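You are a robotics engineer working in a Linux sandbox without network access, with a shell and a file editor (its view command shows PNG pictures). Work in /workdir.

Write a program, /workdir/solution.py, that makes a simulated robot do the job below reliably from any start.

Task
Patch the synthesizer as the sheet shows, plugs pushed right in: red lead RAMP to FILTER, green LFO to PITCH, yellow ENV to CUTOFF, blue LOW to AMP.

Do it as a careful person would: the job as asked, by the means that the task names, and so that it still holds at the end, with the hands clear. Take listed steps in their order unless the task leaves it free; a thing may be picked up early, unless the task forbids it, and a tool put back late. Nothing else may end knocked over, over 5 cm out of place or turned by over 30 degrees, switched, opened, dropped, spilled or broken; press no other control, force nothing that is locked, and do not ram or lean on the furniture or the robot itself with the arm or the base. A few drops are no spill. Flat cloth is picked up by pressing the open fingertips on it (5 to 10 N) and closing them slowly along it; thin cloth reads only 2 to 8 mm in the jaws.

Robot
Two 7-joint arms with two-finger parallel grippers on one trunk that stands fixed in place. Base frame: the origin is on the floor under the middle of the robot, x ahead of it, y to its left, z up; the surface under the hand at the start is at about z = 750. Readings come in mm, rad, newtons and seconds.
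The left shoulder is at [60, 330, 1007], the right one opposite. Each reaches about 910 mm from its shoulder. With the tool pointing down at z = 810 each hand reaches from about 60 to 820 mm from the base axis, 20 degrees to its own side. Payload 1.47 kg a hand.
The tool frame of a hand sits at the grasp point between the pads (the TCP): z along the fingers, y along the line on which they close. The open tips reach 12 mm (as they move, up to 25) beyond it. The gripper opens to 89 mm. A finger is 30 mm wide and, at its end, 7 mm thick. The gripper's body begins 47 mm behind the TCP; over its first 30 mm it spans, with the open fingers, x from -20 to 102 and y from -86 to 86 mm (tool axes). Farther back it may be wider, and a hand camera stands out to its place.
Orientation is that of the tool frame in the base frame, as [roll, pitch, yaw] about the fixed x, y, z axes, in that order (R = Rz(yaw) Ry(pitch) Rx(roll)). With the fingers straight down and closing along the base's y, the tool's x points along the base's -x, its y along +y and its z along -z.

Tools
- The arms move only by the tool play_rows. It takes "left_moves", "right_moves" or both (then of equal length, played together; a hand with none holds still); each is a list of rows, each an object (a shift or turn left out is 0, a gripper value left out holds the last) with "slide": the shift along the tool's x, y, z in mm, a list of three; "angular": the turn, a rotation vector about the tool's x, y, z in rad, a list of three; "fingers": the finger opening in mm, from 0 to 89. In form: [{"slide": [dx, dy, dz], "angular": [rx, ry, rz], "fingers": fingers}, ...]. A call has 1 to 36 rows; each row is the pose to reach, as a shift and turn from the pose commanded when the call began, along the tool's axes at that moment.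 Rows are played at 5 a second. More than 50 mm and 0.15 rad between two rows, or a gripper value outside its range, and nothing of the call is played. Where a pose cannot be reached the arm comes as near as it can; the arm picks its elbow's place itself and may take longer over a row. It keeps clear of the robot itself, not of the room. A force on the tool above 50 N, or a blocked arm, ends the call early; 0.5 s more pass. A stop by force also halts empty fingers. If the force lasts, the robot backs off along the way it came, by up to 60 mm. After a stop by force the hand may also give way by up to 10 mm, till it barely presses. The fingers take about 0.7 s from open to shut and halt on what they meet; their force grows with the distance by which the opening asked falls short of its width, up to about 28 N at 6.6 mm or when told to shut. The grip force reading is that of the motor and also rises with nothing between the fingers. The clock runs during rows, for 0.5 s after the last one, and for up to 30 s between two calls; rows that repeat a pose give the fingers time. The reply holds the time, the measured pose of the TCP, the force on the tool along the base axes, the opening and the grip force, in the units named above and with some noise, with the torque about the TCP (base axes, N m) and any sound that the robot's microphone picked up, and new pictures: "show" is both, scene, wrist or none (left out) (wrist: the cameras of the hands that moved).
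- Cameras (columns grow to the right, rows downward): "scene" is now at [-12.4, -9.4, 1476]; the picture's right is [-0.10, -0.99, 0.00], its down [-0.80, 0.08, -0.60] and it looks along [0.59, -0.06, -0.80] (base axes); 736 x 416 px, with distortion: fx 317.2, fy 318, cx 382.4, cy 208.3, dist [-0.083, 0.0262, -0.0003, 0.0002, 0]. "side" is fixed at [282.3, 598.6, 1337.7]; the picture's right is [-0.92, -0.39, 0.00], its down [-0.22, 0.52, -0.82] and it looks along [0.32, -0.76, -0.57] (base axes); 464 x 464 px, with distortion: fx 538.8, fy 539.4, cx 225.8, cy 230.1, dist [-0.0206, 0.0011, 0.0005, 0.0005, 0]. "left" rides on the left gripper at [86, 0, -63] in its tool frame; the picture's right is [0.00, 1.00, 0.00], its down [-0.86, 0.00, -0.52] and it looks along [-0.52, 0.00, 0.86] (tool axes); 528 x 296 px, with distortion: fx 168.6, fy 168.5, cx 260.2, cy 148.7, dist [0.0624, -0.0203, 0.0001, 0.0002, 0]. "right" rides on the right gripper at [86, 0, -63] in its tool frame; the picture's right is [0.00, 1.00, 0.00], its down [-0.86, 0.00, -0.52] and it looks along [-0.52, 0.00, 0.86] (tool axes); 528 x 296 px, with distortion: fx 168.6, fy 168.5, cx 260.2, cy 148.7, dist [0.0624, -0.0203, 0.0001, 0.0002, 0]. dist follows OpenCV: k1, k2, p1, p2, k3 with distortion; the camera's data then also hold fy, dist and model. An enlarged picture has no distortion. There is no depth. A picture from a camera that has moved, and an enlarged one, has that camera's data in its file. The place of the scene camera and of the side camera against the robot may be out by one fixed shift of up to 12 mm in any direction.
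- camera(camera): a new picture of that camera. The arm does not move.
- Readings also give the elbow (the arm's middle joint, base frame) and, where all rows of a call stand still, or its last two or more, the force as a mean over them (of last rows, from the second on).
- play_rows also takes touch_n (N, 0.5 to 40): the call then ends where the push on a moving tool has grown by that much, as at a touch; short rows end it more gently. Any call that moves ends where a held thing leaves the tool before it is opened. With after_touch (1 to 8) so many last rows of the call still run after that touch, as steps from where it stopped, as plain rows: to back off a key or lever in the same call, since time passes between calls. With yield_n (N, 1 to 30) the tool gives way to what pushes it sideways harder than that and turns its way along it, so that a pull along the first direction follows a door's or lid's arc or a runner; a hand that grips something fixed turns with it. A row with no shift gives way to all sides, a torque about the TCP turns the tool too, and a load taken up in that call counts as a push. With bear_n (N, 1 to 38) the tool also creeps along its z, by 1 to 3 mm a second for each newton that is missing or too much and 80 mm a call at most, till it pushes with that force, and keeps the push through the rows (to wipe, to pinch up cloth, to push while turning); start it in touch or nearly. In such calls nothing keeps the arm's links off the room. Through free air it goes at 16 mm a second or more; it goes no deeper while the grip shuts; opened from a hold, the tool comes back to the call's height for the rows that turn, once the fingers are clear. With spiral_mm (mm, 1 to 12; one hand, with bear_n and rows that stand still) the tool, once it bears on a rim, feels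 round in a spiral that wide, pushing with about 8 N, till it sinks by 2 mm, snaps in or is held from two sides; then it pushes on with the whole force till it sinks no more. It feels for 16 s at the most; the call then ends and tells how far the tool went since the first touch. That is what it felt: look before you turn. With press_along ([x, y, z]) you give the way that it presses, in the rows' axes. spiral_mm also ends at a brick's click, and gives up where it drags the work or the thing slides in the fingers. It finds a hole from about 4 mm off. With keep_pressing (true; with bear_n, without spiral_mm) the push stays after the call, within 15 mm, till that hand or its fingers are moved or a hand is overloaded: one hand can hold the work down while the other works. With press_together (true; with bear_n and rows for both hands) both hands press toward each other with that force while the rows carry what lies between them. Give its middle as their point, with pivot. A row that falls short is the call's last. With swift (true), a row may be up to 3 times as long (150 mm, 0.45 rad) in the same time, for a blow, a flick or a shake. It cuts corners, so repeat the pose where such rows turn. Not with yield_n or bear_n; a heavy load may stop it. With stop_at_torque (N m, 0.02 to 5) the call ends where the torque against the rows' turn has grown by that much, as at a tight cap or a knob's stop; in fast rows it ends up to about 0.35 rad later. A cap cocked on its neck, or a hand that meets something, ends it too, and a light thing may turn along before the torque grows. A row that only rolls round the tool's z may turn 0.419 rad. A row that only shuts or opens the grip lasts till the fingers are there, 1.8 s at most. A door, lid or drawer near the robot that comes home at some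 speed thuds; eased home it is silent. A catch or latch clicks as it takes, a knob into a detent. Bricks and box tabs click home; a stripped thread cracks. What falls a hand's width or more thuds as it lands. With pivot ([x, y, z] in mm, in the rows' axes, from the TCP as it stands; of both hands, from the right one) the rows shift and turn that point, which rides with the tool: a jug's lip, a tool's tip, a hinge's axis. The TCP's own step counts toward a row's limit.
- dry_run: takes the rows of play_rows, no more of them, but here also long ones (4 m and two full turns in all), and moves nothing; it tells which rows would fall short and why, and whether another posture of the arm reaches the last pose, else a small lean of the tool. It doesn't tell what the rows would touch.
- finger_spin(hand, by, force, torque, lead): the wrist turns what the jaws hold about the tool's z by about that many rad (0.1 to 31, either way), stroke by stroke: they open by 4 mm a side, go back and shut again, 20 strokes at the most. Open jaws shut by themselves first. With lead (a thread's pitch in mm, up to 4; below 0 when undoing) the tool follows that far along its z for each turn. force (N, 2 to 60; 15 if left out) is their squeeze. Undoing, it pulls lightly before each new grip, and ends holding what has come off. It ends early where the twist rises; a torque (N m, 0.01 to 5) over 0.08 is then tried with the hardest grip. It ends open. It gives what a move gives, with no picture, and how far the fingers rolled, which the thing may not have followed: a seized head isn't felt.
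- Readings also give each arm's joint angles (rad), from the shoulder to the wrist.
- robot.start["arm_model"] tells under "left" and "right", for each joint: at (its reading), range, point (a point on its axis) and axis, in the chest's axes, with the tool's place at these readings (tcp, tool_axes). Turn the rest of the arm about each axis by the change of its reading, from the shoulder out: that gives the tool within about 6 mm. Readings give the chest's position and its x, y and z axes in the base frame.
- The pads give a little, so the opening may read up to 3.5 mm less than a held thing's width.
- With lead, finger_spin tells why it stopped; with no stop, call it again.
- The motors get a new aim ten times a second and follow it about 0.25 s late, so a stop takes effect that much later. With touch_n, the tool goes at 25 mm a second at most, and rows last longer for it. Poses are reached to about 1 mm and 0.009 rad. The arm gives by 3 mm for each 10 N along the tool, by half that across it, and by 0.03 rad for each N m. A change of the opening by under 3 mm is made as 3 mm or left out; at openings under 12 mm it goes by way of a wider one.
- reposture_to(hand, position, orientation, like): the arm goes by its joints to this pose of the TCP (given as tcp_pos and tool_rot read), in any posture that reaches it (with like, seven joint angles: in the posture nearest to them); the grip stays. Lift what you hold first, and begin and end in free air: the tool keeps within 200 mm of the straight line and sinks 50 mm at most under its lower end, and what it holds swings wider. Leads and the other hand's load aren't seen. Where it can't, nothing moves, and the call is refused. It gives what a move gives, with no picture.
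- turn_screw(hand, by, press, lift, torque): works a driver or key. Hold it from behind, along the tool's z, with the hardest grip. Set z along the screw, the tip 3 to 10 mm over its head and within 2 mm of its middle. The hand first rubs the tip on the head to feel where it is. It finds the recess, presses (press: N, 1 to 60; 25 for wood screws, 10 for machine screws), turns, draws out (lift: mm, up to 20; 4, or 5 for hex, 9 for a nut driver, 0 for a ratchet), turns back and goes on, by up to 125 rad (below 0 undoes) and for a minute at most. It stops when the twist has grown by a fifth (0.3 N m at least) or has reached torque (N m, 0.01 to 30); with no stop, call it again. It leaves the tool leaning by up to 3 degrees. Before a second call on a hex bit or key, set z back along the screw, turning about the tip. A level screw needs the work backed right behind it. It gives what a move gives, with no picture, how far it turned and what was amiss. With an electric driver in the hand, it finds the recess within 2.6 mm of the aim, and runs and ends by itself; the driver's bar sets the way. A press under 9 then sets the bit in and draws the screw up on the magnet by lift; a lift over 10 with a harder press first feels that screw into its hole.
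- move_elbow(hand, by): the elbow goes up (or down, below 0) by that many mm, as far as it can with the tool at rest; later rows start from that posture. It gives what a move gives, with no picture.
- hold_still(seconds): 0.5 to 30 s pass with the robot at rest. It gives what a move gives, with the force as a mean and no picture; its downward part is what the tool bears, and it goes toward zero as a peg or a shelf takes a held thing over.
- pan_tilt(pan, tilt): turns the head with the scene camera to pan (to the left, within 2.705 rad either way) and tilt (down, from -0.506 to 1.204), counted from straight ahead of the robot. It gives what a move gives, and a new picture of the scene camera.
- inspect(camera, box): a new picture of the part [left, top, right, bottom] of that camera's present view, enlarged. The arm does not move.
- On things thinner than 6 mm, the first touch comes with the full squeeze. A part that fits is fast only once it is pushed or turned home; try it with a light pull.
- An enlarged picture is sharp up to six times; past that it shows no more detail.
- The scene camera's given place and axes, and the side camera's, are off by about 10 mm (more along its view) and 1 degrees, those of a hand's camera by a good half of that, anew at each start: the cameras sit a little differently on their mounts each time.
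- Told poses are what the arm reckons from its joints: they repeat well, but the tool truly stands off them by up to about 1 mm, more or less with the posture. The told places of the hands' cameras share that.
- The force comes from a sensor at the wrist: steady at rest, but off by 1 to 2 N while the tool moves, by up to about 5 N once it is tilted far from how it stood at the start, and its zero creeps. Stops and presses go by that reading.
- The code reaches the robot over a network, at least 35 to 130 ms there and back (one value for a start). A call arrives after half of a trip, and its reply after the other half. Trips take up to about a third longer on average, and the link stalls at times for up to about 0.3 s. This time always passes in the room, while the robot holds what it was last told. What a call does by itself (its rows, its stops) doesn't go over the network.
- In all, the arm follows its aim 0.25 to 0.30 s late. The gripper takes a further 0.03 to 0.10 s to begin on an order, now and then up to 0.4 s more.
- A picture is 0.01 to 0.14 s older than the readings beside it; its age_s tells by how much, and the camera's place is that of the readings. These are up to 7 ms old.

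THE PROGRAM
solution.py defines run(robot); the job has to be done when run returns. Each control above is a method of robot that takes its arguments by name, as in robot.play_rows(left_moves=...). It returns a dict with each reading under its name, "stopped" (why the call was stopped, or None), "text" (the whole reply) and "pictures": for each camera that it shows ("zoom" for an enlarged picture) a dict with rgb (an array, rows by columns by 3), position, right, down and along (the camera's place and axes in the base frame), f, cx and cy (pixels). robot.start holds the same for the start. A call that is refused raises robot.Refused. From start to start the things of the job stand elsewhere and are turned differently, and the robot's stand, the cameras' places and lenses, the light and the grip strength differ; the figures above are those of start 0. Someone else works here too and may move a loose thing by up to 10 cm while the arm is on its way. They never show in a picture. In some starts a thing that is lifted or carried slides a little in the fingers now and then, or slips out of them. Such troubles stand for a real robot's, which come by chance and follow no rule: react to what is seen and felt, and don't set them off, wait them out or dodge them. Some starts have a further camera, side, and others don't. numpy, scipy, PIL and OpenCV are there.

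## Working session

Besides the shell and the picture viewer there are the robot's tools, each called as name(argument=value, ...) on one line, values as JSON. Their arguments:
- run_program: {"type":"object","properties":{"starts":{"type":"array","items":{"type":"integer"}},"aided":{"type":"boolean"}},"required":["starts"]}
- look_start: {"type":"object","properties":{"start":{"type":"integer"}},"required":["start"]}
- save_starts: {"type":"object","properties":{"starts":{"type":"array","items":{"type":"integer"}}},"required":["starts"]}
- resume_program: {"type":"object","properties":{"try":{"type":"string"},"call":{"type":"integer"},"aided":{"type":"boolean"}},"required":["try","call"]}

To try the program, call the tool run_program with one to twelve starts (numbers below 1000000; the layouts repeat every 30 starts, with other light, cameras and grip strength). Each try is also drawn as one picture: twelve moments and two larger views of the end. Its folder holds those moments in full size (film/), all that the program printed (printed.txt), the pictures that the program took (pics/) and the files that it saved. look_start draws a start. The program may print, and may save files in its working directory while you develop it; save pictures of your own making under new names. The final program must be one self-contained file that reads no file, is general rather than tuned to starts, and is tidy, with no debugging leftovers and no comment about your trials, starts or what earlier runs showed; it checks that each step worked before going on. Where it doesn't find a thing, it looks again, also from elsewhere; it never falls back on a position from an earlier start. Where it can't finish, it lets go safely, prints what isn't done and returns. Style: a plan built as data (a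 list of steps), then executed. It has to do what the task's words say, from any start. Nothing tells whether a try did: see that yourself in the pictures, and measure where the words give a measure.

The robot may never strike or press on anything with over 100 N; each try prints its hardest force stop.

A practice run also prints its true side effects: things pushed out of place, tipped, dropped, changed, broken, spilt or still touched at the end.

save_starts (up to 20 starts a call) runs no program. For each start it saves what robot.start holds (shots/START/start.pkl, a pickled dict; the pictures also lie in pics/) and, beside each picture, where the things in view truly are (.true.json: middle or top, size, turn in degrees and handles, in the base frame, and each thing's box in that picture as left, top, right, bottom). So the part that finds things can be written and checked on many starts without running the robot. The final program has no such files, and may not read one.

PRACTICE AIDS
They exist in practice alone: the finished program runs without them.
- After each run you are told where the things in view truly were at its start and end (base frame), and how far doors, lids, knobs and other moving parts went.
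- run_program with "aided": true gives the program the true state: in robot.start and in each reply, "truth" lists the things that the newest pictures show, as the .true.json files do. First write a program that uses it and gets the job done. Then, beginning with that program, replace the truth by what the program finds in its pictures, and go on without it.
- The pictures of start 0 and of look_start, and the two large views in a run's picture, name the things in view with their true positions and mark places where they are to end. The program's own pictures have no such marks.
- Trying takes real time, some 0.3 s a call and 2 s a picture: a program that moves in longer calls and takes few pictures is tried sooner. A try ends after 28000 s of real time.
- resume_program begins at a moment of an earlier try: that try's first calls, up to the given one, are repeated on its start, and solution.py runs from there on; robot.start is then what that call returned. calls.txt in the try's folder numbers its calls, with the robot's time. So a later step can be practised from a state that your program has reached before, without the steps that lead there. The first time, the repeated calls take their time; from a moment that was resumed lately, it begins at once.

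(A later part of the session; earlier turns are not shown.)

run_program(starts=[35,38,40,51,54,49,52,55,56,33,34,36], aided=true)

```text
start 35: the program ran to its end; ended at 784 s after 333 calls; force stops 0; side effects: none; picture: runs/027_start35/film.png
truly, at the start (base frame, mm): red patch lead middle [623.0, 289.0, 753.0]; red plug middle [494.0, 317.0, 757.0], turned 87.0 degrees; red plug middle [492.0, 275.0, 757.0], turned 87.0 degrees; green patch lead middle [610.0, 141.0, 753.0]; green plug middle [481.0, 117.0, 757.0], turned 110.0 degrees; green plug middle [495.0, 78.0, 757.0], turned 110.0 degrees; yellow patch lead middle [631.0, -130.0, 753.0]; yellow plug middle [502.0, -97.0, 757.0], turned 94.0 degrees; yellow plug middle [504.0, -139.0, 757.0], turned 94.0 degrees; blue patch lead middle [736.0, -340.0, 753.0]; blue plug middle [627.0, -267.0, 757.0], turned 66.0 degrees; blue plug middle [610.0, -305.0, 757.0], turned 66.0 degrees; synthesizer level knob middle [716.0, -71.0, 814.0], turned to 135.0 degrees (shut 0.0, open 270.0); synthesizer decay knob middle [724.0, -16.0, 814.0], turned to 135.0 degrees (shut 0.0, open 270.0); patch synthesizer middle [672.0, 19.0, 779.0], turned -97.0 degrees; synthesizer tune knob middle [738.0, 95.0, 814.0], turned to 135.0 degrees (shut 0.0, open 270.0)
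truly, at the end (base frame, mm): red patch lead middle [703.0, 43.0, 877.0]; red plug middle [682.0, 109.0, 813.0], turned -106.0 degrees; red plug middle [629.0, 70.0, 813.0], turned 0.0 degrees; green patch lead middle [714.0, 53.0, 902.0]; green plug middle [634.0, 115.0, 813.0], turned 11.0 degrees; green plug middle [671.0, 19.0, 813.0], turned 120.0 degrees; yellow patch lead middle [665.0, 40.0, 887.0]; yellow plug middle [665.0, -25.0, 813.0], turned 93.0 degrees; yellow plug middle [618.0, -19.0, 813.0], turned -178.0 degrees; blue patch lead middle [633.0, 0.0, 892.0]; blue plug middle [660.0, -70.0, 813.0], turned 142.0 degrees; blue plug middle [612.0, -64.0, 813.0], turned -173.0 degrees
truly, parts that move: synthesizer level knob turns from 0 (shut) to 270 (open) degrees: 135 at the start, 135 to 135 on the way, 135 at the end; synthesizer decay knob turns from 0 (shut) to 270 (open) degrees: 135 at the start, 135 to 135 on the way, 135 at the end; synthesizer tune knob turns from 0 (shut) to 270 (open) degrees: 135 at the start, 135 to 135 on the way, 135 at the end; synthesizer speed knob turns from 0 (shut) to 270 (open) degrees: 135 at the start, 135 to 135 on the way, 135 at the end
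The synthesizer is patched.

start 38: the program ran to its end; ended at 711 s after 320 calls; force stops 0; side effects: none; picture: runs/027_start38/film.png
truly, at the start (base frame, mm): red patch lead middle [724.0, 246.0, 753.0]; red plug middle [594.0, 226.0, 757.0], turned 108.0 degrees; red plug middle [607.0, 186.0, 757.0], turned 108.0 degrees; green patch lead middle [622.0, 122.0, 753.0]; green plug middle [497.0, 164.0, 757.0], turned 80.0 degrees; green plug middle [490.0, 123.0, 757.0], turned 80.0 degrees; yellow patch lead middle [675.0, -263.0, 753.0]; yellow plug middle [549.0, -242.0, 757.0], turned 91.0 degrees; yellow plug middle [550.0, -284.0, 757.0], turned 91.0 degrees; blue patch lead middle [702.0, -391.0, 753.0]; blue plug middle [626.0, -339.0, 757.0], turned 61.0 degrees; blue plug middle [605.0, -375.0, 757.0], turned 61.0 degrees; synthesizer tune knob middle [583.0, 10.0, 814.0], turned to 135.0 degrees (shut 0.0, open 270.0); synthesizer level knob middle [590.0, -158.0, 814.0], turned to 135.0 degrees (shut 0.0, open 270.0); synthesizer speed knob middle [586.0, -46.0, 814.0], turned to 135.0 degrees (shut 0.0, open 270.0); synthesizer decay knob middle [588.0, -102.0, 814.0], turned to 135.0 degrees (shut 0.0, open 270.0)
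truly, at the end (base frame, mm): red patch lead middle [554.0, -23.0, 907.0]; red plug middle [481.0, -33.0, 813.0], turned -5.0 degrees; red plug middle [527.0, 14.0, 813.0], turned 55.0 degrees; green patch lead middle [564.0, -36.0, 898.0]; green plug middle [479.0, 12.0, 813.0], turned -5.0 degrees; green plug middle [531.0, -76.0, 813.0], turned 171.0 degrees; yellow patch lead middle [477.0, -86.0, 907.0]; yellow plug middle [533.0, -121.0, 813.0], turned 128.0 degrees; yellow plug middle [485.0, -123.0, 813.0], turned -166.0 degrees; blue patch lead middle [541.0, -181.0, 880.0]; blue plug middle [487.0, -168.0, 813.0], turned -167.0 degrees; blue plug middle [535.0, -166.0, 813.0], turned -69.0 degrees; synthesizer level knob middle [590.0, -158.0, 814.0], turned to 135.0 degrees (shut 0.0, open 270.0)
truly, parts that move: synthesizer tune knob turns from 0 (shut) to 270 (open) degrees: 135 at the start, 135 to 135 on the way, 135 at the end; synthesizer level knob turns from 0 (shut) to 270 (open) degrees: 135 at the start, 135 to 135 on the way, 135 at the end; synthesizer speed knob turns from 0 (shut) to 270 (open) degrees: 135 at the start, 135 to 135 on the way, 135 at the end; synthesizer decay knob turns from 0 (shut) to 270 (open) degrees: 135 at the start, 135 to 135 on the way, 135 at the end
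The synthesizer is patched.

start 40: the program ran to its end; ended at 1091 s after 481 calls; force stops 0; side effects: none; picture: runs/027_start40/film.png
truly, at the start (base frame, mm): red patch lead middle [690.0, 247.0, 753.0]; red plug middle [572.0, 305.0, 757.0], turned 73.0 degrees; red plug middle [560.0, 265.0, 757.0], turned 73.0 degrees; green patch lead middle [561.0, 132.0, 753.0]; green plug middle [437.0, 174.0, 757.0], turned 80.0 degrees; green plug middle [430.0, 133.0, 757.0], turned 80.0 degrees; yellow patch lead middle [683.0, -207.0, 753.0]; yellow plug middle [562.0, -188.0, 757.0], turned 101.0 degrees; yellow plug middle [570.0, -229.0, 757.0], turned 101.0 degrees; blue patch lead middle [583.0, -369.0, 753.0]; blue plug middle [466.0, -311.0, 757.0], turned 73.0 degrees; blue plug middle [453.0, -351.0, 757.0], turned 73.0 degrees; synthesizer tune knob middle [634.0, 57.0, 814.0], turned to 135.0 degrees (shut 0.0, open 270.0); synthesizer speed knob middle [632.0, 1.0, 814.0], turned to 135.0 degrees (shut 0.0, open 270.0); patch synthesizer middle [575.0, -25.0, 779.0], turned -92.0 degrees; synthesizer decay knob middle [630.0, -55.0, 814.0], turned to 135.0 degrees (shut 0.0, open 270.0)
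truly, at the end (base frame, mm): red patch lead middle [581.0, -9.0, 846.0]; red plug middle [515.0, 16.0, 813.0], turned 7.0 degrees; red plug middle [560.0, 64.0, 813.0], turned 97.0 degrees; green patch lead middle [582.0, -16.0, 866.0]; green plug middle [512.0, 61.0, 813.0], turned 0.0 degrees; green plug middle [565.0, -26.0, 813.0], turned -77.0 degrees; yellow patch lead middle [596.0, -46.0, 889.0]; yellow plug middle [568.0, -71.0, 813.0], turned 95.0 degrees; yellow plug middle [520.0, -74.0, 813.0], turned -170.0 degrees; blue patch lead middle [552.0, -48.0, 886.0]; blue plug middle [571.0, -116.0, 812.0], turned 152.0 degrees; blue plug middle [523.0, -118.0, 813.0], turned -171.0 degrees
truly, parts that move: synthesizer tune knob turns from 0 (shut) to 270 (open) degrees: 135 at the start, 135 to 135 on the way, 135 at the end; synthesizer speed knob turns from 0 (shut) to 270 (open) degrees: 135 at the start, 135 to 135 on the way, 135 at the end; synthesizer decay knob turns from 0 (shut) to 270 (open) degrees: 135 at the start, 134.9 to 135.1 on the way, 135.1 at the end; synthesizer level knob turns from 0 (shut) to 270 (open) degrees: 135 at the start, 135 to 135 on the way, 135 at the end
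push a green plug into LFO: the green plug did not snap into LFO
push a yellow plug into ENV: the yellow plug did not snap into ENV
The synthesizer is patched.

start 51: the program ran to its end; ended at 1367 s after 608 calls; force stops 0; side effects: none; picture: runs/027_start51/film.png
truly, at the start (base frame, mm): red patch lead middle [810.0, 238.0, 753.0]; red plug middle [699.0, 308.0, 757.0], turned 67.0 degrees; red plug middle [683.0, 270.0, 757.0], turned 67.0 degrees; green patch lead middle [619.0, 233.0, 753.0]; green plug middle [498.0, 209.0, 757.0], turned 111.0 degrees; green plug middle [514.0, 170.0, 757.0], turned 111.0 degrees; yellow patch lead middle [634.0, -160.0, 753.0]; yellow plug middle [511.0, -114.0, 757.0], turned 79.0 degrees; yellow plug middle [503.0, -156.0, 757.0], turned 79.0 degrees; blue patch lead middle [812.0, -193.0, 756.0]; blue plug middle [740.0, -210.0, 757.0], turned 97.0 degrees; blue plug middle [745.0, -251.0, 757.0], turned 97.0 degrees; synthesizer level knob middle [708.0, -64.0, 814.0], turned to 135.0 degrees (shut 0.0, open 270.0); patch synthesizer middle [652.0, 20.0, 779.0], turned -90.0 degrees; synthesizer decay knob middle [708.0, -8.0, 814.0], turned to 135.0 degrees (shut 0.0, open 270.0); synthesizer tune knob middle [708.0, 104.0, 814.0], turned to 135.0 degrees (shut 0.0, open 270.0)
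truly, at the end (base frame, mm): red patch lead middle [689.0, 61.0, 878.0]; red plug middle [604.0, 65.0, 813.0], turned -52.0 degrees; red plug middle [652.0, 110.0, 813.0], turned 66.0 degrees; green patch lead middle [696.0, 47.0, 874.0]; green plug middle [604.0, 110.0, 813.0], turned 22.0 degrees; green plug middle [652.0, 20.0, 813.0], turned 118.0 degrees; yellow patch lead middle [645.0, 38.0, 897.0]; yellow plug middle [652.0, -25.0, 813.0], turned 103.0 degrees; yellow plug middle [604.0, -25.0, 813.0], turned 179.0 degrees; blue patch lead middle [563.0, -126.0, 799.0]; blue plug middle [575.0, -135.0, 757.0], turned -47.0 degrees; blue plug middle [604.0, -70.0, 813.0], turned -145.0 degrees
truly, parts that move: synthesizer level knob turns from 0 (shut) to 270 (open) degrees: 135 at the start, 135 to 135 on the way, 135 at the end; synthesizer decay knob turns from 0 (shut) to 270 (open) degrees: 135 at the start, 135 to 135 on the way, 135 at the end; synthesizer tune knob turns from 0 (shut) to 270 (open) degrees: 135 at the start, 135 to 135 on the way, 135 at the end; synthesizer speed knob turns from 0 (shut) to 270 (open) degrees: 135 at the start, 135 to 135 on the way, 135 at the end
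push a red plug into FILTER: the FILTER jack is not where it was
push a blue plug into LOW: the hand's camera does not show the plug where it was seen
push a blue plug into LOW: the fingers shut to 0.0 mm, which is not a plug's barrel
push a blue plug into LOW: the fingers shut to 0.0 mm, which is not a plug's barrel
push a blue plug into LOW: the fingers shut to 0.0 mm, which is not a plug's barrel
push a blue plug into LOW: a finger came down on something beside the plug
push a blue plug into LOW: a finger came down on something beside the plug
push a blue plug into LOW: the hand's camera does not show the plug where it was seen
Not done: push a blue plug into LOW

start 54: the program ran to its end; ended at 866 s after 373 calls; force stops 0; side effects: none; picture: runs/027_start54/film.png
truly, at the start (base frame, mm): red patch lead middle [725.0, 110.0, 753.0]; red plug middle [604.0, 162.0, 757.0], turned 76.0 degrees; red plug middle [594.0, 121.0, 757.0], turned 76.0 degrees; green patch lead middle [527.0, -102.0, 753.0]; green plug middle [403.0, -58.0, 757.0], turned 79.0 degrees; green plug middle [395.0, -99.0, 757.0], turned 79.0 degrees; yellow patch lead middle [549.0, -256.0, 753.0]; yellow plug middle [420.0, -282.0, 757.0], turned 110.0 degrees; yellow plug middle [435.0, -321.0, 757.0], turned 110.0 degrees; blue patch lead middle [705.0, -398.0, 753.0]; blue plug middle [590.0, -372.0, 757.0], turned 86.0 degrees; blue plug middle [587.0, -413.0, 757.0], turned 86.0 degrees; synthesizer tune knob middle [642.0, -36.0, 814.0], turned to 135.0 degrees (shut 0.0, open 270.0); synthesizer level knob middle [646.0, -204.0, 814.0], turned to 135.0 degrees (shut 0.0, open 270.0); patch synthesizer middle [588.0, -121.0, 779.0], turned -88.0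 degrees; synthesizer speed knob middle [643.0, -92.0, 814.0], turned to 135.0 degrees (shut 0.0, open 270.0)
truly, at the end (base frame, mm): red patch lead middle [602.0, -95.0, 869.0]; red plug middle [537.0, -77.0, 813.0], turned -1.0 degrees; red plug middle [584.0, -31.0, 813.0], turned 95.0 degrees; green patch lead middle [616.0, -94.0, 862.0]; green plug middle [586.0, -121.0, 813.0], turned 18.0 degrees; green plug middle [536.0, -32.0, 813.0], turned 12.0 degrees; yellow patch lead middle [594.0, -104.0, 884.0]; yellow plug middle [588.0, -166.0, 813.0], turned 131.0 degrees; yellow plug middle [540.0, -167.0, 813.0], turned -177.0 degrees; blue patch lead middle [559.0, -170.0, 903.0]; blue plug middle [589.0, -210.0, 813.0], turned 159.0 degrees; blue plug middle [541.0, -212.0, 813.0], turned -180.0 degrees
truly, parts that move: synthesizer tune knob turns from 0 (shut) to 270 (open) degrees: 135 at the start, 135 to 135 on the way, 135 at the end; synthesizer level knob turns from 0 (shut) to 270 (open) degrees: 135 at the start, 135 to 135 on the way, 135 at the end; synthesizer speed knob turns from 0 (shut) to 270 (open) degrees: 135 at the start, 135 to 135 on the way, 135 at the end; synthesizer decay knob turns from 0 (shut) to 270 (open) degrees: 135 at the start, 135 to 135 on the way, 135 at the end
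The synthesizer is patched.

start 49: the program ran to its end; ended at 693 s after 317 calls; force stops 0; side effects: none; picture: runs/027_start49/film.png
truly, at the start (base frame, mm): red patch lead middle [507.0, 155.0, 753.0]; red plug middle [380.0, 137.0, 757.0], turned 100.0 degrees; red plug middle [387.0, 96.0, 757.0], turned 100.0 degrees; green patch lead middle [692.0, 69.0, 753.0]; green plug middle [578.0, 135.0, 757.0], turned 69.0 degrees; green plug middle [563.0, 96.0, 757.0], turned 69.0 degrees; yellow patch lead middle [598.0, -264.0, 753.0]; yellow plug middle [467.0, -248.0, 757.0], turned 92.0 degrees; yellow plug middle [469.0, -290.0, 757.0], turned 92.0 degrees; blue patch lead middle [697.0, -423.0, 753.0]; blue plug middle [598.0, -336.0, 757.0], turned 58.0 degrees; blue plug middle [576.0, -372.0, 757.0], turned 58.0 degrees; synthesizer tune knob middle [606.0, -5.0, 814.0], turned to 135.0 degrees (shut 0.0, open 270.0); synthesizer speed knob middle [598.0, -61.0, 814.0], turned to 135.0 degrees (shut 0.0, open 270.0); patch synthesizer middle [538.0, -80.0, 779.0], turned -98.0 degrees; synthesizer decay knob middle [590.0, -116.0, 814.0], turned to 135.0 degrees (shut 0.0, open 270.0)
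truly, at the end (base frame, mm): red patch lead middle [586.0, -36.0, 868.0]; red plug middle [498.0, -29.0, 813.0], turned -6.0 degrees; red plug middle [551.0, 9.0, 813.0], turned 41.0 degrees; green patch lead middle [584.0, -44.0, 871.0]; green plug middle [504.0, 16.0, 813.0], turned 4.0 degrees; green plug middle [538.0, -80.0, 813.0], turned 148.0 degrees; yellow patch lead middle [525.0, -53.0, 879.0]; yellow plug middle [532.0, -125.0, 813.0], turned 116.0 degrees; yellow plug middle [485.0, -118.0, 813.0], turned 180.0 degrees; blue patch lead middle [509.0, -99.0, 890.0]; blue plug middle [478.0, -163.0, 813.0], turned -168.0 degrees; blue plug middle [526.0, -169.0, 813.0], turned -79.0 degrees; synthesizer level knob middle [582.0, -171.0, 814.0], turned to 135.0 degrees (shut 0.0, open 270.0)
truly, parts that move: synthesizer tune knob turns from 0 (shut) to 270 (open) degrees: 135 at the start, 135 to 135 on the way, 135 at the end; synthesizer speed knob turns from 0 (shut) to 270 (open) degrees: 135 at the start, 135 to 135 on the way, 135 at the end; synthesizer decay knob turns from 0 (shut) to 270 (open) degrees: 135 at the start, 135 to 135 on the way, 135 at the end; synthesizer level knob turns from 0 (shut) to 270 (open) degrees: 135 at the start, 135 to 135 on the way, 135 at the end
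The synthesizer is patched.

start 52: the program ran to its end; ended at 761 s after 320 calls; force stops 0; side effects: none; picture: runs/027_start52/film.png
truly, at the start (base frame, mm): red patch lead middle [674.0, 319.0, 753.0]; red plug middle [548.0, 281.0, 757.0], turned 116.0 degrees; red plug middle [567.0, 244.0, 757.0], turned 116.0 degrees; green patch lead middle [707.0, 148.0, 753.0]; green plug middle [579.0, 176.0, 757.0], turned 87.0 degrees; green plug middle [577.0, 134.0, 757.0], turned 87.0 degrees; yellow patch lead middle [664.0, -219.0, 753.0]; yellow plug middle [537.0, -186.0, 757.0], turned 85.0 degrees; yellow plug middle [533.0, -228.0, 757.0], turned 85.0 degrees; blue patch lead middle [701.0, -295.0, 754.0]; blue plug middle [608.0, -304.0, 757.0], turned 76.0 degrees; blue plug middle [598.0, -345.0, 757.0], turned 76.0 degrees; synthesizer tune knob middle [604.0, 54.0, 814.0], turned to 135.0 degrees (shut 0.0, open 270.0); synthesizer speed knob middle [600.0, -1.0, 814.0], turned to 135.0 degrees (shut 0.0, open 270.0); patch synthesizer middle [542.0, -25.0, 779.0], turned -94.0 degrees; synthesizer decay knob middle [596.0, -57.0, 814.0], turned to 135.0 degrees (shut 0.0, open 270.0)
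truly, at the end (base frame, mm): red patch lead middle [567.0, -9.0, 869.0]; red plug middle [497.0, 23.0, 813.0], turned -3.0 degrees; red plug middle [548.0, 65.0, 813.0], turned 111.0 degrees; green patch lead middle [587.0, 22.0, 879.0]; green plug middle [501.0, 68.0, 813.0], turned -7.0 degrees; green plug middle [542.0, -25.0, 813.0], turned 156.0 degrees; yellow patch lead middle [518.0, 1.0, 887.0]; yellow plug middle [538.0, -70.0, 813.0], turned 117.0 degrees; yellow plug middle [491.0, -66.0, 813.0], turned -170.0 degrees; blue patch lead middle [497.0, -71.0, 880.0]; blue plug middle [487.0, -111.0, 813.0], turned -174.0 degrees; blue plug middle [535.0, -115.0, 812.0], turned -99.0 degrees
truly, parts that move: synthesizer tune knob turns from 0 (shut) to 270 (open) degrees: 135 at the start, 135 to 135 on the way, 135 at the end; synthesizer speed knob turns from 0 (shut) to 270 (open) degrees: 135 at the start, 135 to 135 on the way, 135 at the end; synthesizer decay knob turns from 0 (shut) to 270 (open) degrees: 135 at the start, 135 to 135 on the way, 135 at the end; synthesizer level knob turns from 0 (shut) to 270 (open) degrees: 135 at the start, 135 to 135 on the way, 135 at the end
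The synthesizer is patched.

start 55: the program ran to its end; ended at 743 s after 319 calls; force stops 0; side effects: none; picture: runs/027_start55/film.png
truly, at the start (base frame, mm): red patch lead middle [829.0, 370.0, 753.0]; red plug middle [698.0, 387.0, 757.0], turned 92.0 degrees; red plug middle [700.0, 345.0, 757.0], turned 92.0 degrees; green patch lead middle [774.0, 280.0, 753.0]; green plug middle [643.0, 272.0, 757.0], turned 103.0 degrees; green plug middle [652.0, 231.0, 757.0], turned 103.0 degrees; yellow patch lead middle [775.0, -118.0, 753.0]; yellow plug middle [659.0, -94.0, 757.0], turned 79.0 degrees; yellow plug middle [651.0, -135.0, 757.0], turned 79.0 degrees; blue patch lead middle [604.0, -158.0, 753.0]; blue plug middle [481.0, -107.0, 757.0], turned 81.0 degrees; blue plug middle [475.0, -149.0, 757.0], turned 81.0 degrees; synthesizer tune knob middle [691.0, 148.0, 814.0], turned to 135.0 degrees (shut 0.0, open 270.0); synthesizer speed knob middle [690.0, 92.0, 814.0], turned to 135.0 degrees (shut 0.0, open 270.0); patch synthesizer middle [634.0, 65.0, 779.0], turned -90.0 degrees; synthesizer level knob middle [689.0, -20.0, 814.0], turned to 135.0 degrees (shut 0.0, open 270.0)
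truly, at the end (base frame, mm): red patch lead middle [669.0, 91.0, 871.0]; red plug middle [635.0, 155.0, 813.0], turned -14.0 degrees; red plug middle [586.0, 110.0, 813.0], turned 115.0 degrees; green patch lead middle [677.0, 124.0, 875.0]; green plug middle [587.0, 155.0, 813.0], turned 13.0 degrees; green plug middle [634.0, 65.0, 813.0], turned 152.0 degrees; yellow patch lead middle [631.0, 65.0, 886.0]; yellow plug middle [586.0, 20.0, 813.0], turned -180.0 degrees; yellow plug middle [634.0, 20.0, 813.0], turned -112.0 degrees; blue patch lead middle [672.0, -33.0, 833.0]; blue plug middle [586.0, -25.0, 813.0], turned -174.0 degrees; blue plug middle [633.0, -25.0, 813.0], turned -52.0 degrees
truly, parts that move: synthesizer tune knob turns from 0 (shut) to 270 (open) degrees: 135 at the start, 135 to 135 on the way, 135 at the end; synthesizer speed knob turns from 0 (shut) to 270 (open) degrees: 135 at the start, 135 to 135 on the way, 135 at the end; synthesizer level knob turns from 0 (shut) to 270 (open) degrees: 135 at the start, 135 to 135 on the way, 135 at the end; synthesizer decay knob turns from 0 (shut) to 270 (open) degrees: 135 at the start, 135 to 135 on the way, 135 at the end
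The synthesizer is patched.

start 56: the program ran to its end; ended at 1063 s after 474 calls; force stops 1, the hardest at 55 N; side effects: none; picture: runs/027_start56/film.png
truly, at the start (base frame, mm): red patch lead middle [584.0, 290.0, 753.0]; red plug middle [453.0, 280.0, 757.0], turned 103.0 degrees; red plug middle [463.0, 240.0, 757.0], turned 103.0 degrees; green patch lead middle [724.0, 113.0, 753.0]; green plug middle [615.0, 184.0, 757.0], turned 63.0 degrees; green plug middle [596.0, 147.0, 757.0], turned 63.0 degrees; yellow patch lead middle [576.0, -236.0, 753.0]; yellow plug middle [452.0, -190.0, 757.0], turned 79.0 degrees; yellow plug middle [444.0, -231.0, 757.0], turned 79.0 degrees; blue patch lead middle [520.0, -339.0, 753.0]; blue plug middle [400.0, -285.0, 757.0], turned 75.0 degrees; blue plug middle [389.0, -325.0, 757.0], turned 75.0 degrees; synthesizer tune knob middle [586.0, 60.0, 814.0], turned to 135.0 degrees (shut 0.0, open 270.0); synthesizer speed knob middle [585.0, 4.0, 814.0], turned to 135.0 degrees (shut 0.0, open 270.0); patch synthesizer middle [529.0, -23.0, 779.0], turned -91.0 degrees; synthesizer decay knob middle [584.0, -52.0, 814.0], turned to 135.0 degrees (shut 0.0, open 270.0)
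truly, at the end (base frame, mm): red patch lead middle [536.0, -5.0, 848.0]; red plug middle [474.0, 27.0, 813.0], turned 3.0 degrees; red plug middle [524.0, 70.0, 813.0], turned 107.0 degrees; green patch lead middle [526.0, -17.0, 850.0]; green plug middle [476.0, 72.0, 813.0], turned -6.0 degrees; green plug middle [520.0, -19.0, 813.0], turned -177.0 degrees; yellow patch lead middle [456.0, -86.0, 839.0]; yellow plug middle [471.0, -63.0, 813.0], turned 87.0 degrees; yellow plug middle [519.0, -64.0, 813.0], turned -18.0 degrees; blue patch lead middle [520.0, -339.0, 753.0]; blue plug middle [400.0, -285.0, 757.0], turned 75.0 degrees; blue plug middle [389.0, -325.0, 757.0], turned 75.0 degrees
truly, parts that move: synthesizer tune knob turns from 0 (shut) to 270 (open) degrees: 135 at the start, 135 to 135 on the way, 135 at the end; synthesizer speed knob turns from 0 (shut) to 270 (open) degrees: 135 at the start, 135 to 135 on the way, 135 at the end; synthesizer decay knob turns from 0 (shut) to 270 (open) degrees: 135 at the start, 135 to 135 on the way, 135 at the end; synthesizer level knob turns from 0 (shut) to 270 (open) degrees: 135 at the start, 135 to 135 on the way, 135 at the end
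push a yellow plug into CUTOFF: the cord is caught
push a yellow plug into CUTOFF: the hand's camera does not show the plug where it was seen
push a yellow plug into CUTOFF: the hand's camera does not show the plug where it was seen
push a yellow plug into CUTOFF: the cord is caught
push a yellow plug into CUTOFF: there is no way to take hold of the yellow lead
push a yellow plug into CUTOFF: there is no way to take hold of the yellow lead
push a yellow plug into CUTOFF: there is no way to take hold of the yellow lead
push a yellow plug into CUTOFF: there is no way to take hold of the yellow lead
push a yellow plug into CUTOFF: there is no way to take hold of the yellow lead
Not done: push a yellow plug into CUTOFF; push a yellow plug into ENV; push a blue plug into AMP; push a blue plug into LOW

start 33: the program ran to its end; ended at 769 s after 332 calls; force stops 0; side effects: none; picture: runs/027_start33/film.png
truly, at the start (base frame, mm): red patch lead middle [575.0, 212.0, 753.0]; red plug middle [445.0, 235.0, 757.0], turned 89.0 degrees; red plug middle [445.0, 193.0, 757.0], turned 89.0 degrees; green patch lead middle [593.0, 127.0, 753.0]; green plug middle [475.0, 151.0, 757.0], turned 72.0 degrees; green plug middle [462.0, 111.0, 757.0], turned 72.0 degrees; yellow patch lead middle [563.0, -115.0, 753.0]; yellow plug middle [444.0, -172.0, 757.0], turned 124.0 degrees; yellow plug middle [467.0, -206.0, 757.0], turned 124.0 degrees; blue patch lead middle [596.0, -297.0, 753.0]; blue plug middle [469.0, -264.0, 757.0], turned 85.0 degrees; blue plug middle [465.0, -306.0, 757.0], turned 85.0 degrees; synthesizer tune knob middle [670.0, 54.0, 814.0], turned to 135.0 degrees (shut 0.0, open 270.0); synthesizer level knob middle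 [658.0, -113.0, 814.0], turned to 135.0 degrees (shut 0.0, open 270.0); synthesizer speed knob middle [666.0, -2.0, 814.0], turned to 135.0 degrees (shut 0.0, open 270.0); patch synthesizer middle [608.0, -25.0, 779.0], turned -94.0 degrees
truly, at the end (base frame, mm): red patch lead middle [648.0, 21.0, 878.0]; red plug middle [562.0, 23.0, 813.0], turned 8.0 degrees; red plug middle [613.0, 64.0, 813.0], turned 35.0 degrees; green patch lead middle [642.0, 6.0, 870.0]; green plug middle [566.0, 68.0, 813.0], turned 12.0 degrees; green plug middle [606.0, -25.0, 813.0], turned 171.0 degrees; yellow patch lead middle [590.0, 1.0, 884.0]; yellow plug middle [555.0, -66.0, 813.0], turned -175.0 degrees; yellow plug middle [603.0, -70.0, 813.0], turned -109.0 degrees; blue patch lead middle [578.0, -47.0, 895.0]; blue plug middle [599.0, -115.0, 813.0], turned 127.0 degrees; blue plug middle [552.0, -111.0, 813.0], turned -173.0 degrees
truly, parts that move: synthesizer tune knob turns from 0 (shut) to 270 (open) degrees: 135 at the start, 135 to 135 on the way, 135 at the end; synthesizer level knob turns from 0 (shut) to 270 (open) degrees: 135 at the start, 135 to 135 on the way, 135 at the end; synthesizer speed knob turns from 0 (shut) to 270 (open) degrees: 135 at the start, 135 to 135 on the way, 135 at the end; synthesizer decay knob turns from 0 (shut) to 270 (open) degrees: 135 at the start, 135 to 135 on the way, 135 at the end
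The synthesizer is patched.

start 34: the program ran to its end; ended at 887 s after 404 calls; force stops 0; side effects: none; picture: runs/027_start34/film.png
truly, at the start (base frame, mm): red patch lead middle [608.0, 323.0, 753.0]; red plug middle [476.0, 315.0, 757.0], turned 103.0 degrees; red plug middle [486.0, 274.0, 757.0], turned 103.0 degrees; green patch lead middle [615.0, 201.0, 753.0]; green plug middle [486.0, 227.0, 757.0], turned 88.0 degrees; green plug middle [484.0, 185.0, 757.0], turned 88.0 degrees; yellow patch lead middle [661.0, -166.0, 753.0]; yellow plug middle [536.0, -146.0, 757.0], turned 88.0 degrees; yellow plug middle [534.0, -188.0, 757.0], turned 88.0 degrees; blue patch lead middle [520.0, -304.0, 753.0]; blue plug middle [410.0, -232.0, 757.0], turned 66.0 degrees; blue plug middle [393.0, -270.0, 757.0], turned 66.0 degrees; synthesizer level knob middle [595.0, -70.0, 814.0], turned to 135.0 degrees (shut 0.0, open 270.0); synthesizer tune knob middle [615.0, 97.0, 814.0], turned to 135.0 degrees (shut 0.0, open 270.0); synthesizer decay knob middle [602.0, -14.0, 814.0], turned to 135.0 degrees (shut 0.0, open 270.0); patch synthesizer middle [549.0, 20.0, 779.0], turned -97.0 degrees
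truly, at the end (base frame, mm): red patch lead middle [562.0, 50.0, 916.0]; red plug middle [560.0, 109.0, 813.0], turned -103.0 degrees; red plug middle [507.0, 70.0, 813.0], turned -12.0 degrees; green patch lead middle [524.0, 8.0, 847.0]; green plug middle [512.0, 115.0, 813.0], turned -6.0 degrees; green plug middle [549.0, 20.0, 813.0], turned 177.0 degrees; yellow patch lead middle [505.0, -12.0, 896.0]; yellow plug middle [497.0, -19.0, 813.0], turned 173.0 degrees; yellow plug middle [544.0, -25.0, 813.0], turned -64.0 degrees; blue patch lead middle [533.0, -17.0, 913.0]; blue plug middle [491.0, -64.0, 813.0], turned -168.0 degrees; blue plug middle [539.0, -69.0, 813.0], turned -65.0 degrees
truly, parts that move: synthesizer level knob turns from 0 (shut) to 270 (open) degrees: 135 at the start, 135 to 135 on the way, 135 at the end; synthesizer tune knob turns from 0 (shut) to 270 (open) degrees: 135 at the start, 135 to 135 on the way, 135 at the end; synthesizer decay knob turns from 0 (shut) to 270 (open) degrees: 135 at the start, 135 to 135 on the way, 135 at the end; synthesizer speed knob turns from 0 (shut) to 270 (open) degrees: 135 at the start, 135 to 135 on the way, 135 at the end
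push a yellow plug into CUTOFF: the yellow plug did not snap into CUTOFF
The synthesizer is patched.

start 36: the program ran to its end; ended at 905 s after 372 calls; force stops 0; side effects: none; picture: runs/027_start36/film.png
truly, at the start (base frame, mm): red patch lead middle [593.0, 251.0, 753.0]; red plug middle [462.0, 240.0, 757.0], turned 104.0 degrees; red plug middle [473.0, 199.0, 757.0], turned 104.0 degrees; green patch lead middle [694.0, 230.0, 755.0]; green plug middle [561.0, 251.0, 757.0], turned 90.0 degrees; green plug middle [567.0, 207.0, 757.0], turned 88.0 degrees; yellow patch lead middle [758.0, -165.0, 760.0]; yellow plug middle [662.0, -151.0, 757.0], turned 77.0 degrees; yellow plug middle [652.0, -193.0, 757.0], turned 77.0 degrees; blue patch lead middle [669.0, -241.0, 753.0]; blue plug middle [539.0, -265.0, 757.0], turned 109.0 degrees; blue plug middle [553.0, -305.0, 757.0], turned 109.0 degrees; synthesizer tune knob middle [666.0, 93.0, 814.0], turned to 135.0 degrees (shut 0.0, open 270.0); patch synthesizer middle [608.0, 10.0, 779.0], turned -91.0 degrees; synthesizer speed knob middle [665.0, 37.0, 814.0], turned to 135.0 degrees (shut 0.0, open 270.0); synthesizer decay knob middle [664.0, -19.0, 814.0], turned to 135.0 degrees (shut 0.0, open 270.0)
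truly, at the end (base frame, mm): red patch lead middle [641.0, 53.0, 871.0]; red plug middle [610.0, 100.0, 813.0], turned -89.0 degrees; red plug middle [561.0, 56.0, 813.0], turned -1.0 degrees; green patch lead middle [643.0, 32.0, 877.0]; green plug middle [562.0, 101.0, 813.0], turned -5.0 degrees; green plug middle [608.0, 10.0, 813.0], turned 156.0 degrees; yellow patch lead middle [576.0, 12.0, 866.0]; yellow plug middle [560.0, -34.0, 813.0], turned 168.0 degrees; yellow plug middle [607.0, -35.0, 813.0], turned -119.0 degrees; blue patch lead middle [590.0, -14.0, 880.0]; blue plug middle [559.0, -79.0, 812.0], turned -117.0 degrees; blue plug middle [607.0, -80.0, 813.0], turned -76.0 degrees
truly, parts that move: synthesizer tune knob turns from 0 (shut) to 270 (open) degrees: 135 at the start, 135 to 135 on the way, 135 at the end; synthesizer speed knob turns from 0 (shut) to 270 (open) degrees: 135 at the start, 135 to 135 on the way, 135 at the end; synthesizer decay knob turns from 0 (shut) to 270 (open) degrees: 135 at the start, 135 to 135 on the way, 135 at the end; synthesizer level knob turns from 0 (shut) to 270 (open) degrees: 135 at the start, 135 to 135 on the way, 135 at the end
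push a blue plug into AMP: the blue plug did not snap into AMP
The synthesizer is patched.
```

```bash
cd /workdir; tmp/o.sh 027_56 027_51 | cut -c1-420; tmp/o.sh 027_40 027_34 027_36 027_54| grep "|\|####" | cut -c1-330
```

```text
#### 027_56
36 FILTER l L15 (446,277) lay(277,27) az-98 t1 h(0,-1,16) | 67 *  145.7 push_home play_rows l [485.4, 44.4, 831.2] F[1.0, -0.6, 0.1] op 13.6 27.9 q[-0.   0.6  0.2  2.1  1.4  1.3 -2.7] {'bear_n'
75 RAMP r L9 (287,41) az-23 t0 h(1,-1,12) ok R
110 PITCH l L15 (608,186) lay(281,104) az-98 t4 h(0,0,18) | 141 *  321.1 push_home play_rows l [487.7, 88.6, 829.8] F[-0.2, -1.3, 0.0] op 13.9 27.9 q[-0.   0.7  0.   2.   1.3  1.5 -2.7] {'bear_n
149 LFO l L21 (291,125) az45 t2 h(0,0,18) | 173 *  387.2 push_home play_rows l [513.0, -39.2, 833.4] F[-1.4, 0.0, -1.4] op 13.6 28.0 q[ 1.1  0.9 -0.1  1.5 -1.1  1.5  2.4] {'bear_
181 CUTOFF r L15 (437,-230) lay(275,-63) az98 t2 h(0,0,19) | 211 *  476.2 push_home play_rows r [483.1, -89.2, 830.8] F[-0.7, 1.7, 0.6] op 13.9 28.4 q[-0.1  0.6  0.2  2.1  1.3  1.4 -2.7] {'bear_n
219 CUTOFF r L15 (279,-84) CAUGHT CAUGHT CAUGHT CAUGHT | 253 *  571.2 tip_case play_rows l [428.6, 104.4, 793.6] F[-5.7, 2.7, -2.6] op 10.9 28.2 q[ 0.3  0.2  0.3  2.4 -0.1  0.6 -2.5]   row 20 lifted CAUGHT | 264 the cord is caught
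269 CUTOFF | 276 *  650.7 unplug play_rows r [478.3, -85.0, 872.8] F[-0.6, 1.1, -0.8] op 13.9 27.9 q[-0.3  0.5  0.3  2.2  1.3  1.3 -2.6] {'touch_n' | 277 UNPLUGGED right lay(282,3) put(293,-121,779)
296 CUTOFF r L15 (227,-42) lay(280,-124) az97 t1 h(0,0,20) | 327 *  780.2 push_home play_rows r [479.3, -86.4, 831.1] F[0.0, 2.4, 0.1] op 13.6 28.1 q[-0.1  0.6  0.1  2.1  1.4  1.4 -2.7] {'bear_n'
335 ENV r L15 (325,-174) az83 t2 CORD h(1,0,20) | 358 *  844.0 push_home play_rows r [521.6, -87.0, 831.1] F[0.3, 1.1, -0.5] op 13.6 27.6 q[ 0.2  0.6 -0.2  2.2  1.7  1.4 -2.7] {'bear_n
366 CUTOFF | 371 the hand's camera does not show the plug wher
376 CUTOFF | 382 the hand's camera does not show the plug wher
387 CUTOFF | 387 no grasp | 398 pinch [ 459.5 -134.3  757.6] 65 ('right', array([ 451. , -102. ,  832.7]), array(3.6)) CAUGHT CAUGHT CAUGHT CAUGHT lifted CAUGHT | 428 the cord is caught
433 CUTOFF | 433 no grasp | 436 pinch [476.8 -62.7 813.8] 105 None | 436 there is no way to take hold of the yellow le
441 CUTOFF | 441 no grasp | 444 pinch [476.9 -62.7 813.9] 125 None | 444 there is no way to take hold of the yellow le
449 CUTOFF | 449 no grasp | 452 pinch [476.6 -62.8 813.8] 145 None | 452 there is no way to take hold of the yellow le
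457 CUTOFF | 457 no grasp | 460 pinch [476.8 -62.6 813.9] 165 None | 460 there is no way to take hold of the yellow le
465 CUTOFF | 465 no grasp | 468 pinch [476.7 -62.6 813.9] 185 None | 468 there is no way to take hold of the yellow le | 473 push a yellow plug into CUTOFF; push a yellow
#### 027_51
35 FILTER l L3 (692,310) lay(425,162) az23 J? J? J? put(545,315,778) | 71 the FILTER jack is not where it was
76 FILTER l L9 (520,306) lay(401,69) az-83 t3 h(0,-2,20) | 107 *  214.2 push_home play_rows l [602.5, 86.2, 828.2] F[-2.8, -0.2, -0.1] op 14.0 28.2 q[-0.   0.8  0.   1.8  1.6  1.5 -2.6] {'bear_
115 RAMP l L9 (352,105) R az-82 t3 h(-1,-1,20) | 141 *  285.1 push_home play_rows l [650.8, 131.8, 828.8] F[-1.9, -0.5, -0.1] op 13.7 27.4 q[-0.2  0.9  0.2  1.6  1.4  1.4 -2.5] {'bear
149 PITCH l L9 (492,206) lay(402,114) az-75 t5 h(0,-2,20) | 180 *  378.2 push_home play_rows l [599.6, 131.6, 827.2] F[-1.7, -0.4, -0.7] op 13.7 27.9 q[ 0.1  0.8 -0.2  1.9  1.8  1.6 -2.7] {'bear
188 LFO l L9 (477,80) az23 t0 h(-1,-3,19) | 212 *  449.6 push_home play_rows l [632.0, 11.6, 828.3] F[-2.5, 0.1, 1.5] op 13.7 28.3 q[ 1.   0.9 -0.2  1.7 -1.7  1.2  2.6] {'bear_n'
220 CUTOFF r L9 (499,-155) lay(400,-21) az90 t2 h(-1,0,13) ok
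259 ENV r L9 (429,-15) az75 t4 h(1,-1,22) | 282 *  608.5 push_home play_rows r [647.4, -46.9, 829.6] F[-1.0, -0.3, 1.3] op 13.7 28.1 q[ 0.   0.8  0.1  1.8  1.8  1.3 -2.6] {'bear_
290 AMP r L3 (741,-253) lay(400,-66) az97 t6 h(4,0,23) | 320 *  704.7 push_home play_rows r [606.3, -91.3, 827.7] F[0.2, -0.3, 1.5] op 13.7 28.0 q[-0.4  1.   0.5  1.6  1.2  1.4 -2.5] {'bear_n
329 LOW | 334 the hand's camera does not show the plug wher
339 LOW r L9 (522,-6) az105 sw3 0.48 tX CORD h(2,-1,19) [366: 838.8 NO] sw2 0.47 | 373 the fingers shut to 0.0 mm, which is not a pl
378 LOW | 381 pinch [651.5 -69.6 806.4] 0 None
386 LOW | 401 the fingers shut to 0.0 mm, which is not a pl
407 LOW r L-25 0.0, 20, 6.0 RELOC(613,-117) put(606,-293,793)
432 LOW | 432 no grasp | 439 *  960.4 unplug play_rows r [604.2, -89.7, 872.4] F[0.0, -0.4, -0.4] op 14.0 28.3 q[-0.   0.7  0.   1.8  1.5  1.4 -2.5] {'touch_n' | 440 UNPLUGGED right lay(409,-130) az105 t1 h(2,-1,18) | 457 *  1007.1 push_home play_rows r [609.7, -89.9, 829.2] F[0.5, 0.4, 0.8] op 14.0 27.6 q[-0.1  1.   0.2  1.4  1.2  1.6 -2.4] {'bear_n
465 LOW | 465 no grasp | 473 *  1048.6 unplug play_rows r [601.8, -89.1, 873.5] F[-0.2, -0.2, -0.5] op 14.0 28.0 q[ 0.1  0.6 -0.1  1.9  1.7  1.4 -2.5] {'touch_ | 474 UNPLUGGED right lay(410,-3) az97 t2 h(1,-1,22) | 491 *  1106.6 push_home play_rows r [606.8, -88.2, 830.8] F[-0.2, -0.4, 1.3] op 13.7 27.7 q[-0.1  0.9  0.2  1.6  1.3  1.4 -2.5] {'bear
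500 LOW | 500 no grasp | 507 *  1147.6 unplug play_rows r [601.4, -89.3, 873.4] F[0.3, -0.2, -0.3] op 14.0 27.4 q[ 0.   0.6  0.   1.9  1.6  1.3 -2.5] {'touch_n | 508 UNPLUGGED right lay(440,54) az90 t0 h(1,-1,18) | 525 *  1193.1 push_home play_rows r [604.5, -89.9, 831.3] F[0.1, 0.1, 1.5] op 14.0 28.0 q[-0.1  0.8  0.1  1.8  1.4  1.4 -2.6] {'bear_n
534 LOW | 548 the fingers shut to 0.0 mm, which is not a pl
554 LOW | 568 a finger came down on something beside the pl
573 LOW | 586 a finger came down on something beside the pl
591 LOW | 602 the hand's camera does not show the plug wher | 607 push a blue plug into LOW
#### 027_40
75 RAMP r L9 (330,55) az-45 t1 h(2,2,17) | 99 *  208.8 push_home play_rows r [563.6, 81.7, 823.8] F[-2.2, 0.4, 1.1] op 14.1 27.8 q[ 1.2  1.4 -0.4  0.8 -1.   1.7  2.1] {'bear_n' R R R
109 PITCH l L9 (429,173) lay(324,71) az-97 t2 h(0,1,20) | 139 *  302.1 push_home play_rows l [534.1, 87.2, 826.8] F[-2.8, -1.8, 0.5] op 14.1 28.2 q[ 0.   0.8 -0.   1.8  1.4  1.6 -2.6] {'bear_n
147 LFO l L9 (354,87) az23 t1 CORD h(0,0,18) [172: 828.5 NO] put(354,-80,828) | 181 the green plug did not snap into LFO | 185 *  411.7 take_stock play_rows l [358.1, -75.4, 1066.3] F[0.0, 0.3, -0.4] op 27.7 0.0 q[0.7 0.1 0.2 1.7 0.1 1.4 1.5] {'touch_n': 4.
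189 LFO | 200 pinch [564.2 -26.2 805.1] 0 ('left', array([558.6, -19.7, 831.6]), array(2.7))
209 LFO | 209 no grasp | 216 *  477.5 unplug play_rows l [513.7, 81.9, 871.8] F[-2.8, -0.9, -0.1] op 14.1 28.1 q[-0.3  0.6  0.4  2.1  1.3  1.3 -2.6] {'touch_n' | 217 UNPLUGGED left lay(312,16) az-98 sw5 0.57 t1 h(0,0,19) | 234 *  524.0 push_home play_rows l [514.3, 82.5, 826.6] F[-3.2, -1.3, 0.0] op 14.1 27.3 q[-0.3  0.8  0.3  2
242 LFO l L21 (361,16) az45 t1 h(0,0,18) | 265 *  588.5 push_home play_rows l [551.9, -41.9, 827.6] F[0.4, -0.6, 1.2] op 14.1 27.3 q[ 1.1  1.  -0.1  1.3 -1.   1.5  2.3] {'bear_n
313 ENV r L15 (343,-121) az75 t1 CORD h(0,0,18) [339: 828.5 NO] put(339,-66,779) | 348 the yellow plug did not snap into ENV
353 ENV | 363 pinch [566.9 -71.1 805.1] 0 ('right', array([566.7, -67.7, 832.4]), array(3.4))
375 ENV r L15 (320,-77) az75 t1 h(0,-1,20) | 398 *  896.3 push_home play_rows r [564.0, -94.0, 824.3] F[1.0, -1.5, 2.0] op 13.7 27.9 q[-0.   0.7  0.   2.1  1.7  1.4 -2.7] {'bear_n
406 AMP r L9 (444,-348) lay(319,-100) az97 t2 h(0,0,18) | 436 *  985.5 push_home play_rows r [527.5, -139.1, 825.5] F[1.5, -0.4, 1.2] op 14.1 28.0 q[-0.2  0.8  0.2  1.8  1.2  1.6 -2.6] {'bear_
445 LOW r L15 (308,-120) az97 t0 h(-1,0,17) | 470 *  1070.1 push_home play_rows r [576.1, -138.7, 825.3] F[2.2, -0.8, 2.6] op 13.7 28.1 q[-0.2  0.9  0.1  1.6  1.2  1.6 -2.5] {'bear | 478 !! The synthesizer is patched.
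#### 027_34
36 FILTER l L9 (479,273) lay(304,94) az-97 t1 h(-1,0,18) | 67 *  130.1 push_home play_rows l [513.4, 92.0, 827.8] F[-0.3, -0.1, 0.5] op 13.9 28.8 q[-0.   0.8  0.   1.8  1.3  1.6 -2.6] {'bear_n
75 RAMP l L9 (366,95) az-82 t0 h(-1,0,18) | 100 *  197.6 push_home play_rows l [560.7, 131.9, 828.4] F[-0.3, -0.1, 1.0] op 13.9 27.9 q[ 0.   0.8 -0.1  1.9  1.5  1.6 -2.7] {'bear_
108 PITCH l L9 (478,228) lay(310,139) az-90 t1 h(0,0,17) | 139 *  290.0 push_home play_rows l [516.0, 136.9, 828.5] F[-0.6, -0.4, 0.3] op 13.9 27.8 q[-0.2  0.7  0.1  1.9  1.2  1.5 -2.7] {'bear_
147 LFO l L21 (330,139) az45 J? J? J? t1 CORD h(0,-1,19) | 174 *  356.9 push_home play_rows l [532.7, 5.8, 832.4] F[-1.0, -0.1, 1.7] op 13.6 28.6 q[ 1.1  0.7 -0.1  1.8 -1.2  1.3  2.4] {'bear_n'
182 CUTOFF r L15 (529,-187) lay(293,-27) az98 t1 CORD h(-1,1,19) [214: 834.0 NO] [219: 832.3 NO] put(331,144,781) | 227 the yellow plug did not snap into CUTOFF
232 CUTOFF | 242 pinch [498.  -18.2 806.2] 0 ('right', array([497.3, -20.4, 835.8]), array(4.1))
260 CUTOFF r L9 (331,2) lay(300,36) az98 t2 CORD h(-1,2,16) | 292 *  627.7 push_home play_rows r [496.4, -40.8, 831.0] F[1.1, -0.5, -1.8] op 13.6 27.9 q[ 0.4  0.7 -0.3  2.1  1.7  1.6 -2.8] {'bear_
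300 ENV r L15 (313,23) az83 t1 CORD h(-1,1,18) | 324 *  694.7 push_home play_rows r [539.2, -46.9, 829.6] F[0.1, -1.6, 0.4] op 13.9 28.1 q[ 0.3  0.6 -0.1  2.2  1.9  1.3 -2.7] {'bear_n
332 AMP r L15 (406,-229) lay(289,-40) az105 t2 h(-3,2,18) | 363 *  799.2 push_home play_rows r [493.9, -85.6, 831.9] F[0.3, -0.8, -0.7] op 13.9 27.7 q[ 0.   0.6  0.   2.1  1.4  1.4 -2.7] {'bear_
372 LOW r L9 (341,-46) az105 t1 h(0,0,20) | 395 *  865.4 push_home play_rows r [543.4, -90.1, 830.3] F[1.0, -0.6, -0.5] op 13.9 27.9 q[ 0.   0.8 -0.   1.8  1.4  1.6 -2.6] {'bear_ | 404 !! The synthesizer is patched.
#### 027_36
36 FILTER l L9 (466,196) lay(357,62) az-90 t2 h(0,2,18) | 67 *  150.6 push_home play_rows l [560.8, 76.5, 827.5] F[-2.5, 1.2, 2.5] op 14.1 27.5 q[ 0.1  0.8 -0.1  1.9  1.6  1.6 -2.7] {'bear_n'
75 RAMP l L9 (418,68) az-75 t3 h(0,-2,18) | 100 *  238.7 push_home play_rows l [605.9, 120.5, 826.9] F[-0.2, 0.1, 0.4] op 13.5 27.9 q[-0.2  0.8  0.1  1.9  1.6  1.4 -2.7] {'bear_n
108 PITCH l L9 (530,246) lay(358,107) az-90 t3 h(1,0,19) | 139 *  330.9 push_home play_rows l [563.4, 121.8, 827.3] F[-2.2, 0.8, 0.9] op 14.1 28.3 q[-0.1  0.8  0.   1.8  1.4  1.6 -2.6] {'bear_n
147 LFO l L9 (367,124) az22 t2 h(0,0,21) | 170 *  397.4 push_home play_rows l [589.2, 2.0, 827.8] F[-0.3, 0.3, 0.8] op 13.5 28.2 q[ 0.7  0.8  0.2  1.8 -1.8  1.5  2.6] {'bear_n':
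178 CUTOFF r L9 10.0, 20, 3.5 (655,-151) lay(363,-92) az97 t0 h(-1,0,19) | 208 *  489.0 push_home play_rows r [562.3, -57.1, 826.9] F[0.9, -1.7, 1.9] op 14.1 27.3 q[-0.1  0.9  0.2  1.8  1.4  1.5 -2.6] {'bear_n
216 ENV r L9 (309,-84) az75 t0 h(-1,0,20) | 240 *  556.2 push_home play_rows r [601.5, -56.0, 828.6] F[0.6, -1.5, 2.4] op 14.1 27.6 q[ 0.2  0.7 -0.1  2.   1.9  1.4 -2.7] {'bear_n
248 AMP r L9 (533,-267) lay(354,-73) az97 t1 h(-3,0,18) [280: 840.4 NO] [285: 842.9 NO] R put(465,-225,779) | 294 the blue plug did not snap into AMP
299 AMP r L9 (435,-236) lay(365,-10) az68 t1 h(-1,-2,18) | 330 *  798.5 push_home play_rows r [550.7, -99.3, 829.5] F[1.6, -1.1, 2.1] op 13.5 28.2 q[ 0.1  0.6 -0.1  2.3  1.9  1.4 -2.8] {'bear_n
338 LOW r L9 (275,2) az98 t0 h(-5,0,18) | 362 *  882.8 push_home play_rows r [610.1, -102.6, 829.9] F[-0.1, -1.8, 2.6] op 13.5 27.8 q[-0.1  0.9  0.1  1.5  1.3  1.5 -2.5] {'bear | 371 !! The synthesizer is patched.
#### 027_54
102 RAMP r L9 (334,72) az-45 t1 h(0,0,21) | 125 *  257.9 push_home play_rows r [570.5, -15.8, 830.0] F[-0.5, 0.5, 1.0] op 14.0 27.7 q[ 1.   1.   0.   1.5 -1.4  1.6  2.5] {'bear_n
187 LFO l L9 (397,-36) az22 t2 h(2,-1,20) | 211 *  465.4 push_home play_rows l [570.9, -130.4, 829.8] F[0.0, 0.8, 1.2] op 13.6 28.1 q[ 1.1  1.1 -0.1  1.2 -1.5  1.5  2.3] {'bear_n
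219 CUTOFF r L9 (430,-323) CAUGHT lifted lay(339,-142) az90 t0 h(0,3,14) | 264 *  605.4 push_home play_rows r [540.1, -188.9, 828.3] F[0.8, 0.9, -0.3] op 14.0 27.8 q[-0.2  0.8  0.   1.9  1.3  1.6 -2.7] {'bear_
272 ENV r L15 (339,-178) az75 t1 h(-2,2,18) | 297 *  687.0 push_home play_rows r [581.6, -188.3, 827.8] F[0.2, 0.5, 2.7] op 13.6 27.7 q[-0.5  0.7  0.3  2.   1.5  1.3 -2.7] {'bear_n
305 AMP r L9 (582,-413) lay(337,-218) az90 t5 h(3,1,22) | 335 *  783.5 push_home play_rows r [541.3, -231.3, 830.7] F[1.2, 0.9, 0.8] op 14.0 28.4 q[-0.3  0.8  0.   1.9  1.2  1.7 -2.7] {'bear_n
343 LOW r L15 (374,-214) az105 t1 h(0,0,21) | 365 *  846.0 push_home play_rows r [596.0, -232.7, 829.6] F[0.3, 0.4, 1.5] op 13.6 28.0 q[-0.3  1.1  0.1  1.3  1.   1.8 -2.4] {'bear_n | 373 !! The synthesizer is patched.
```

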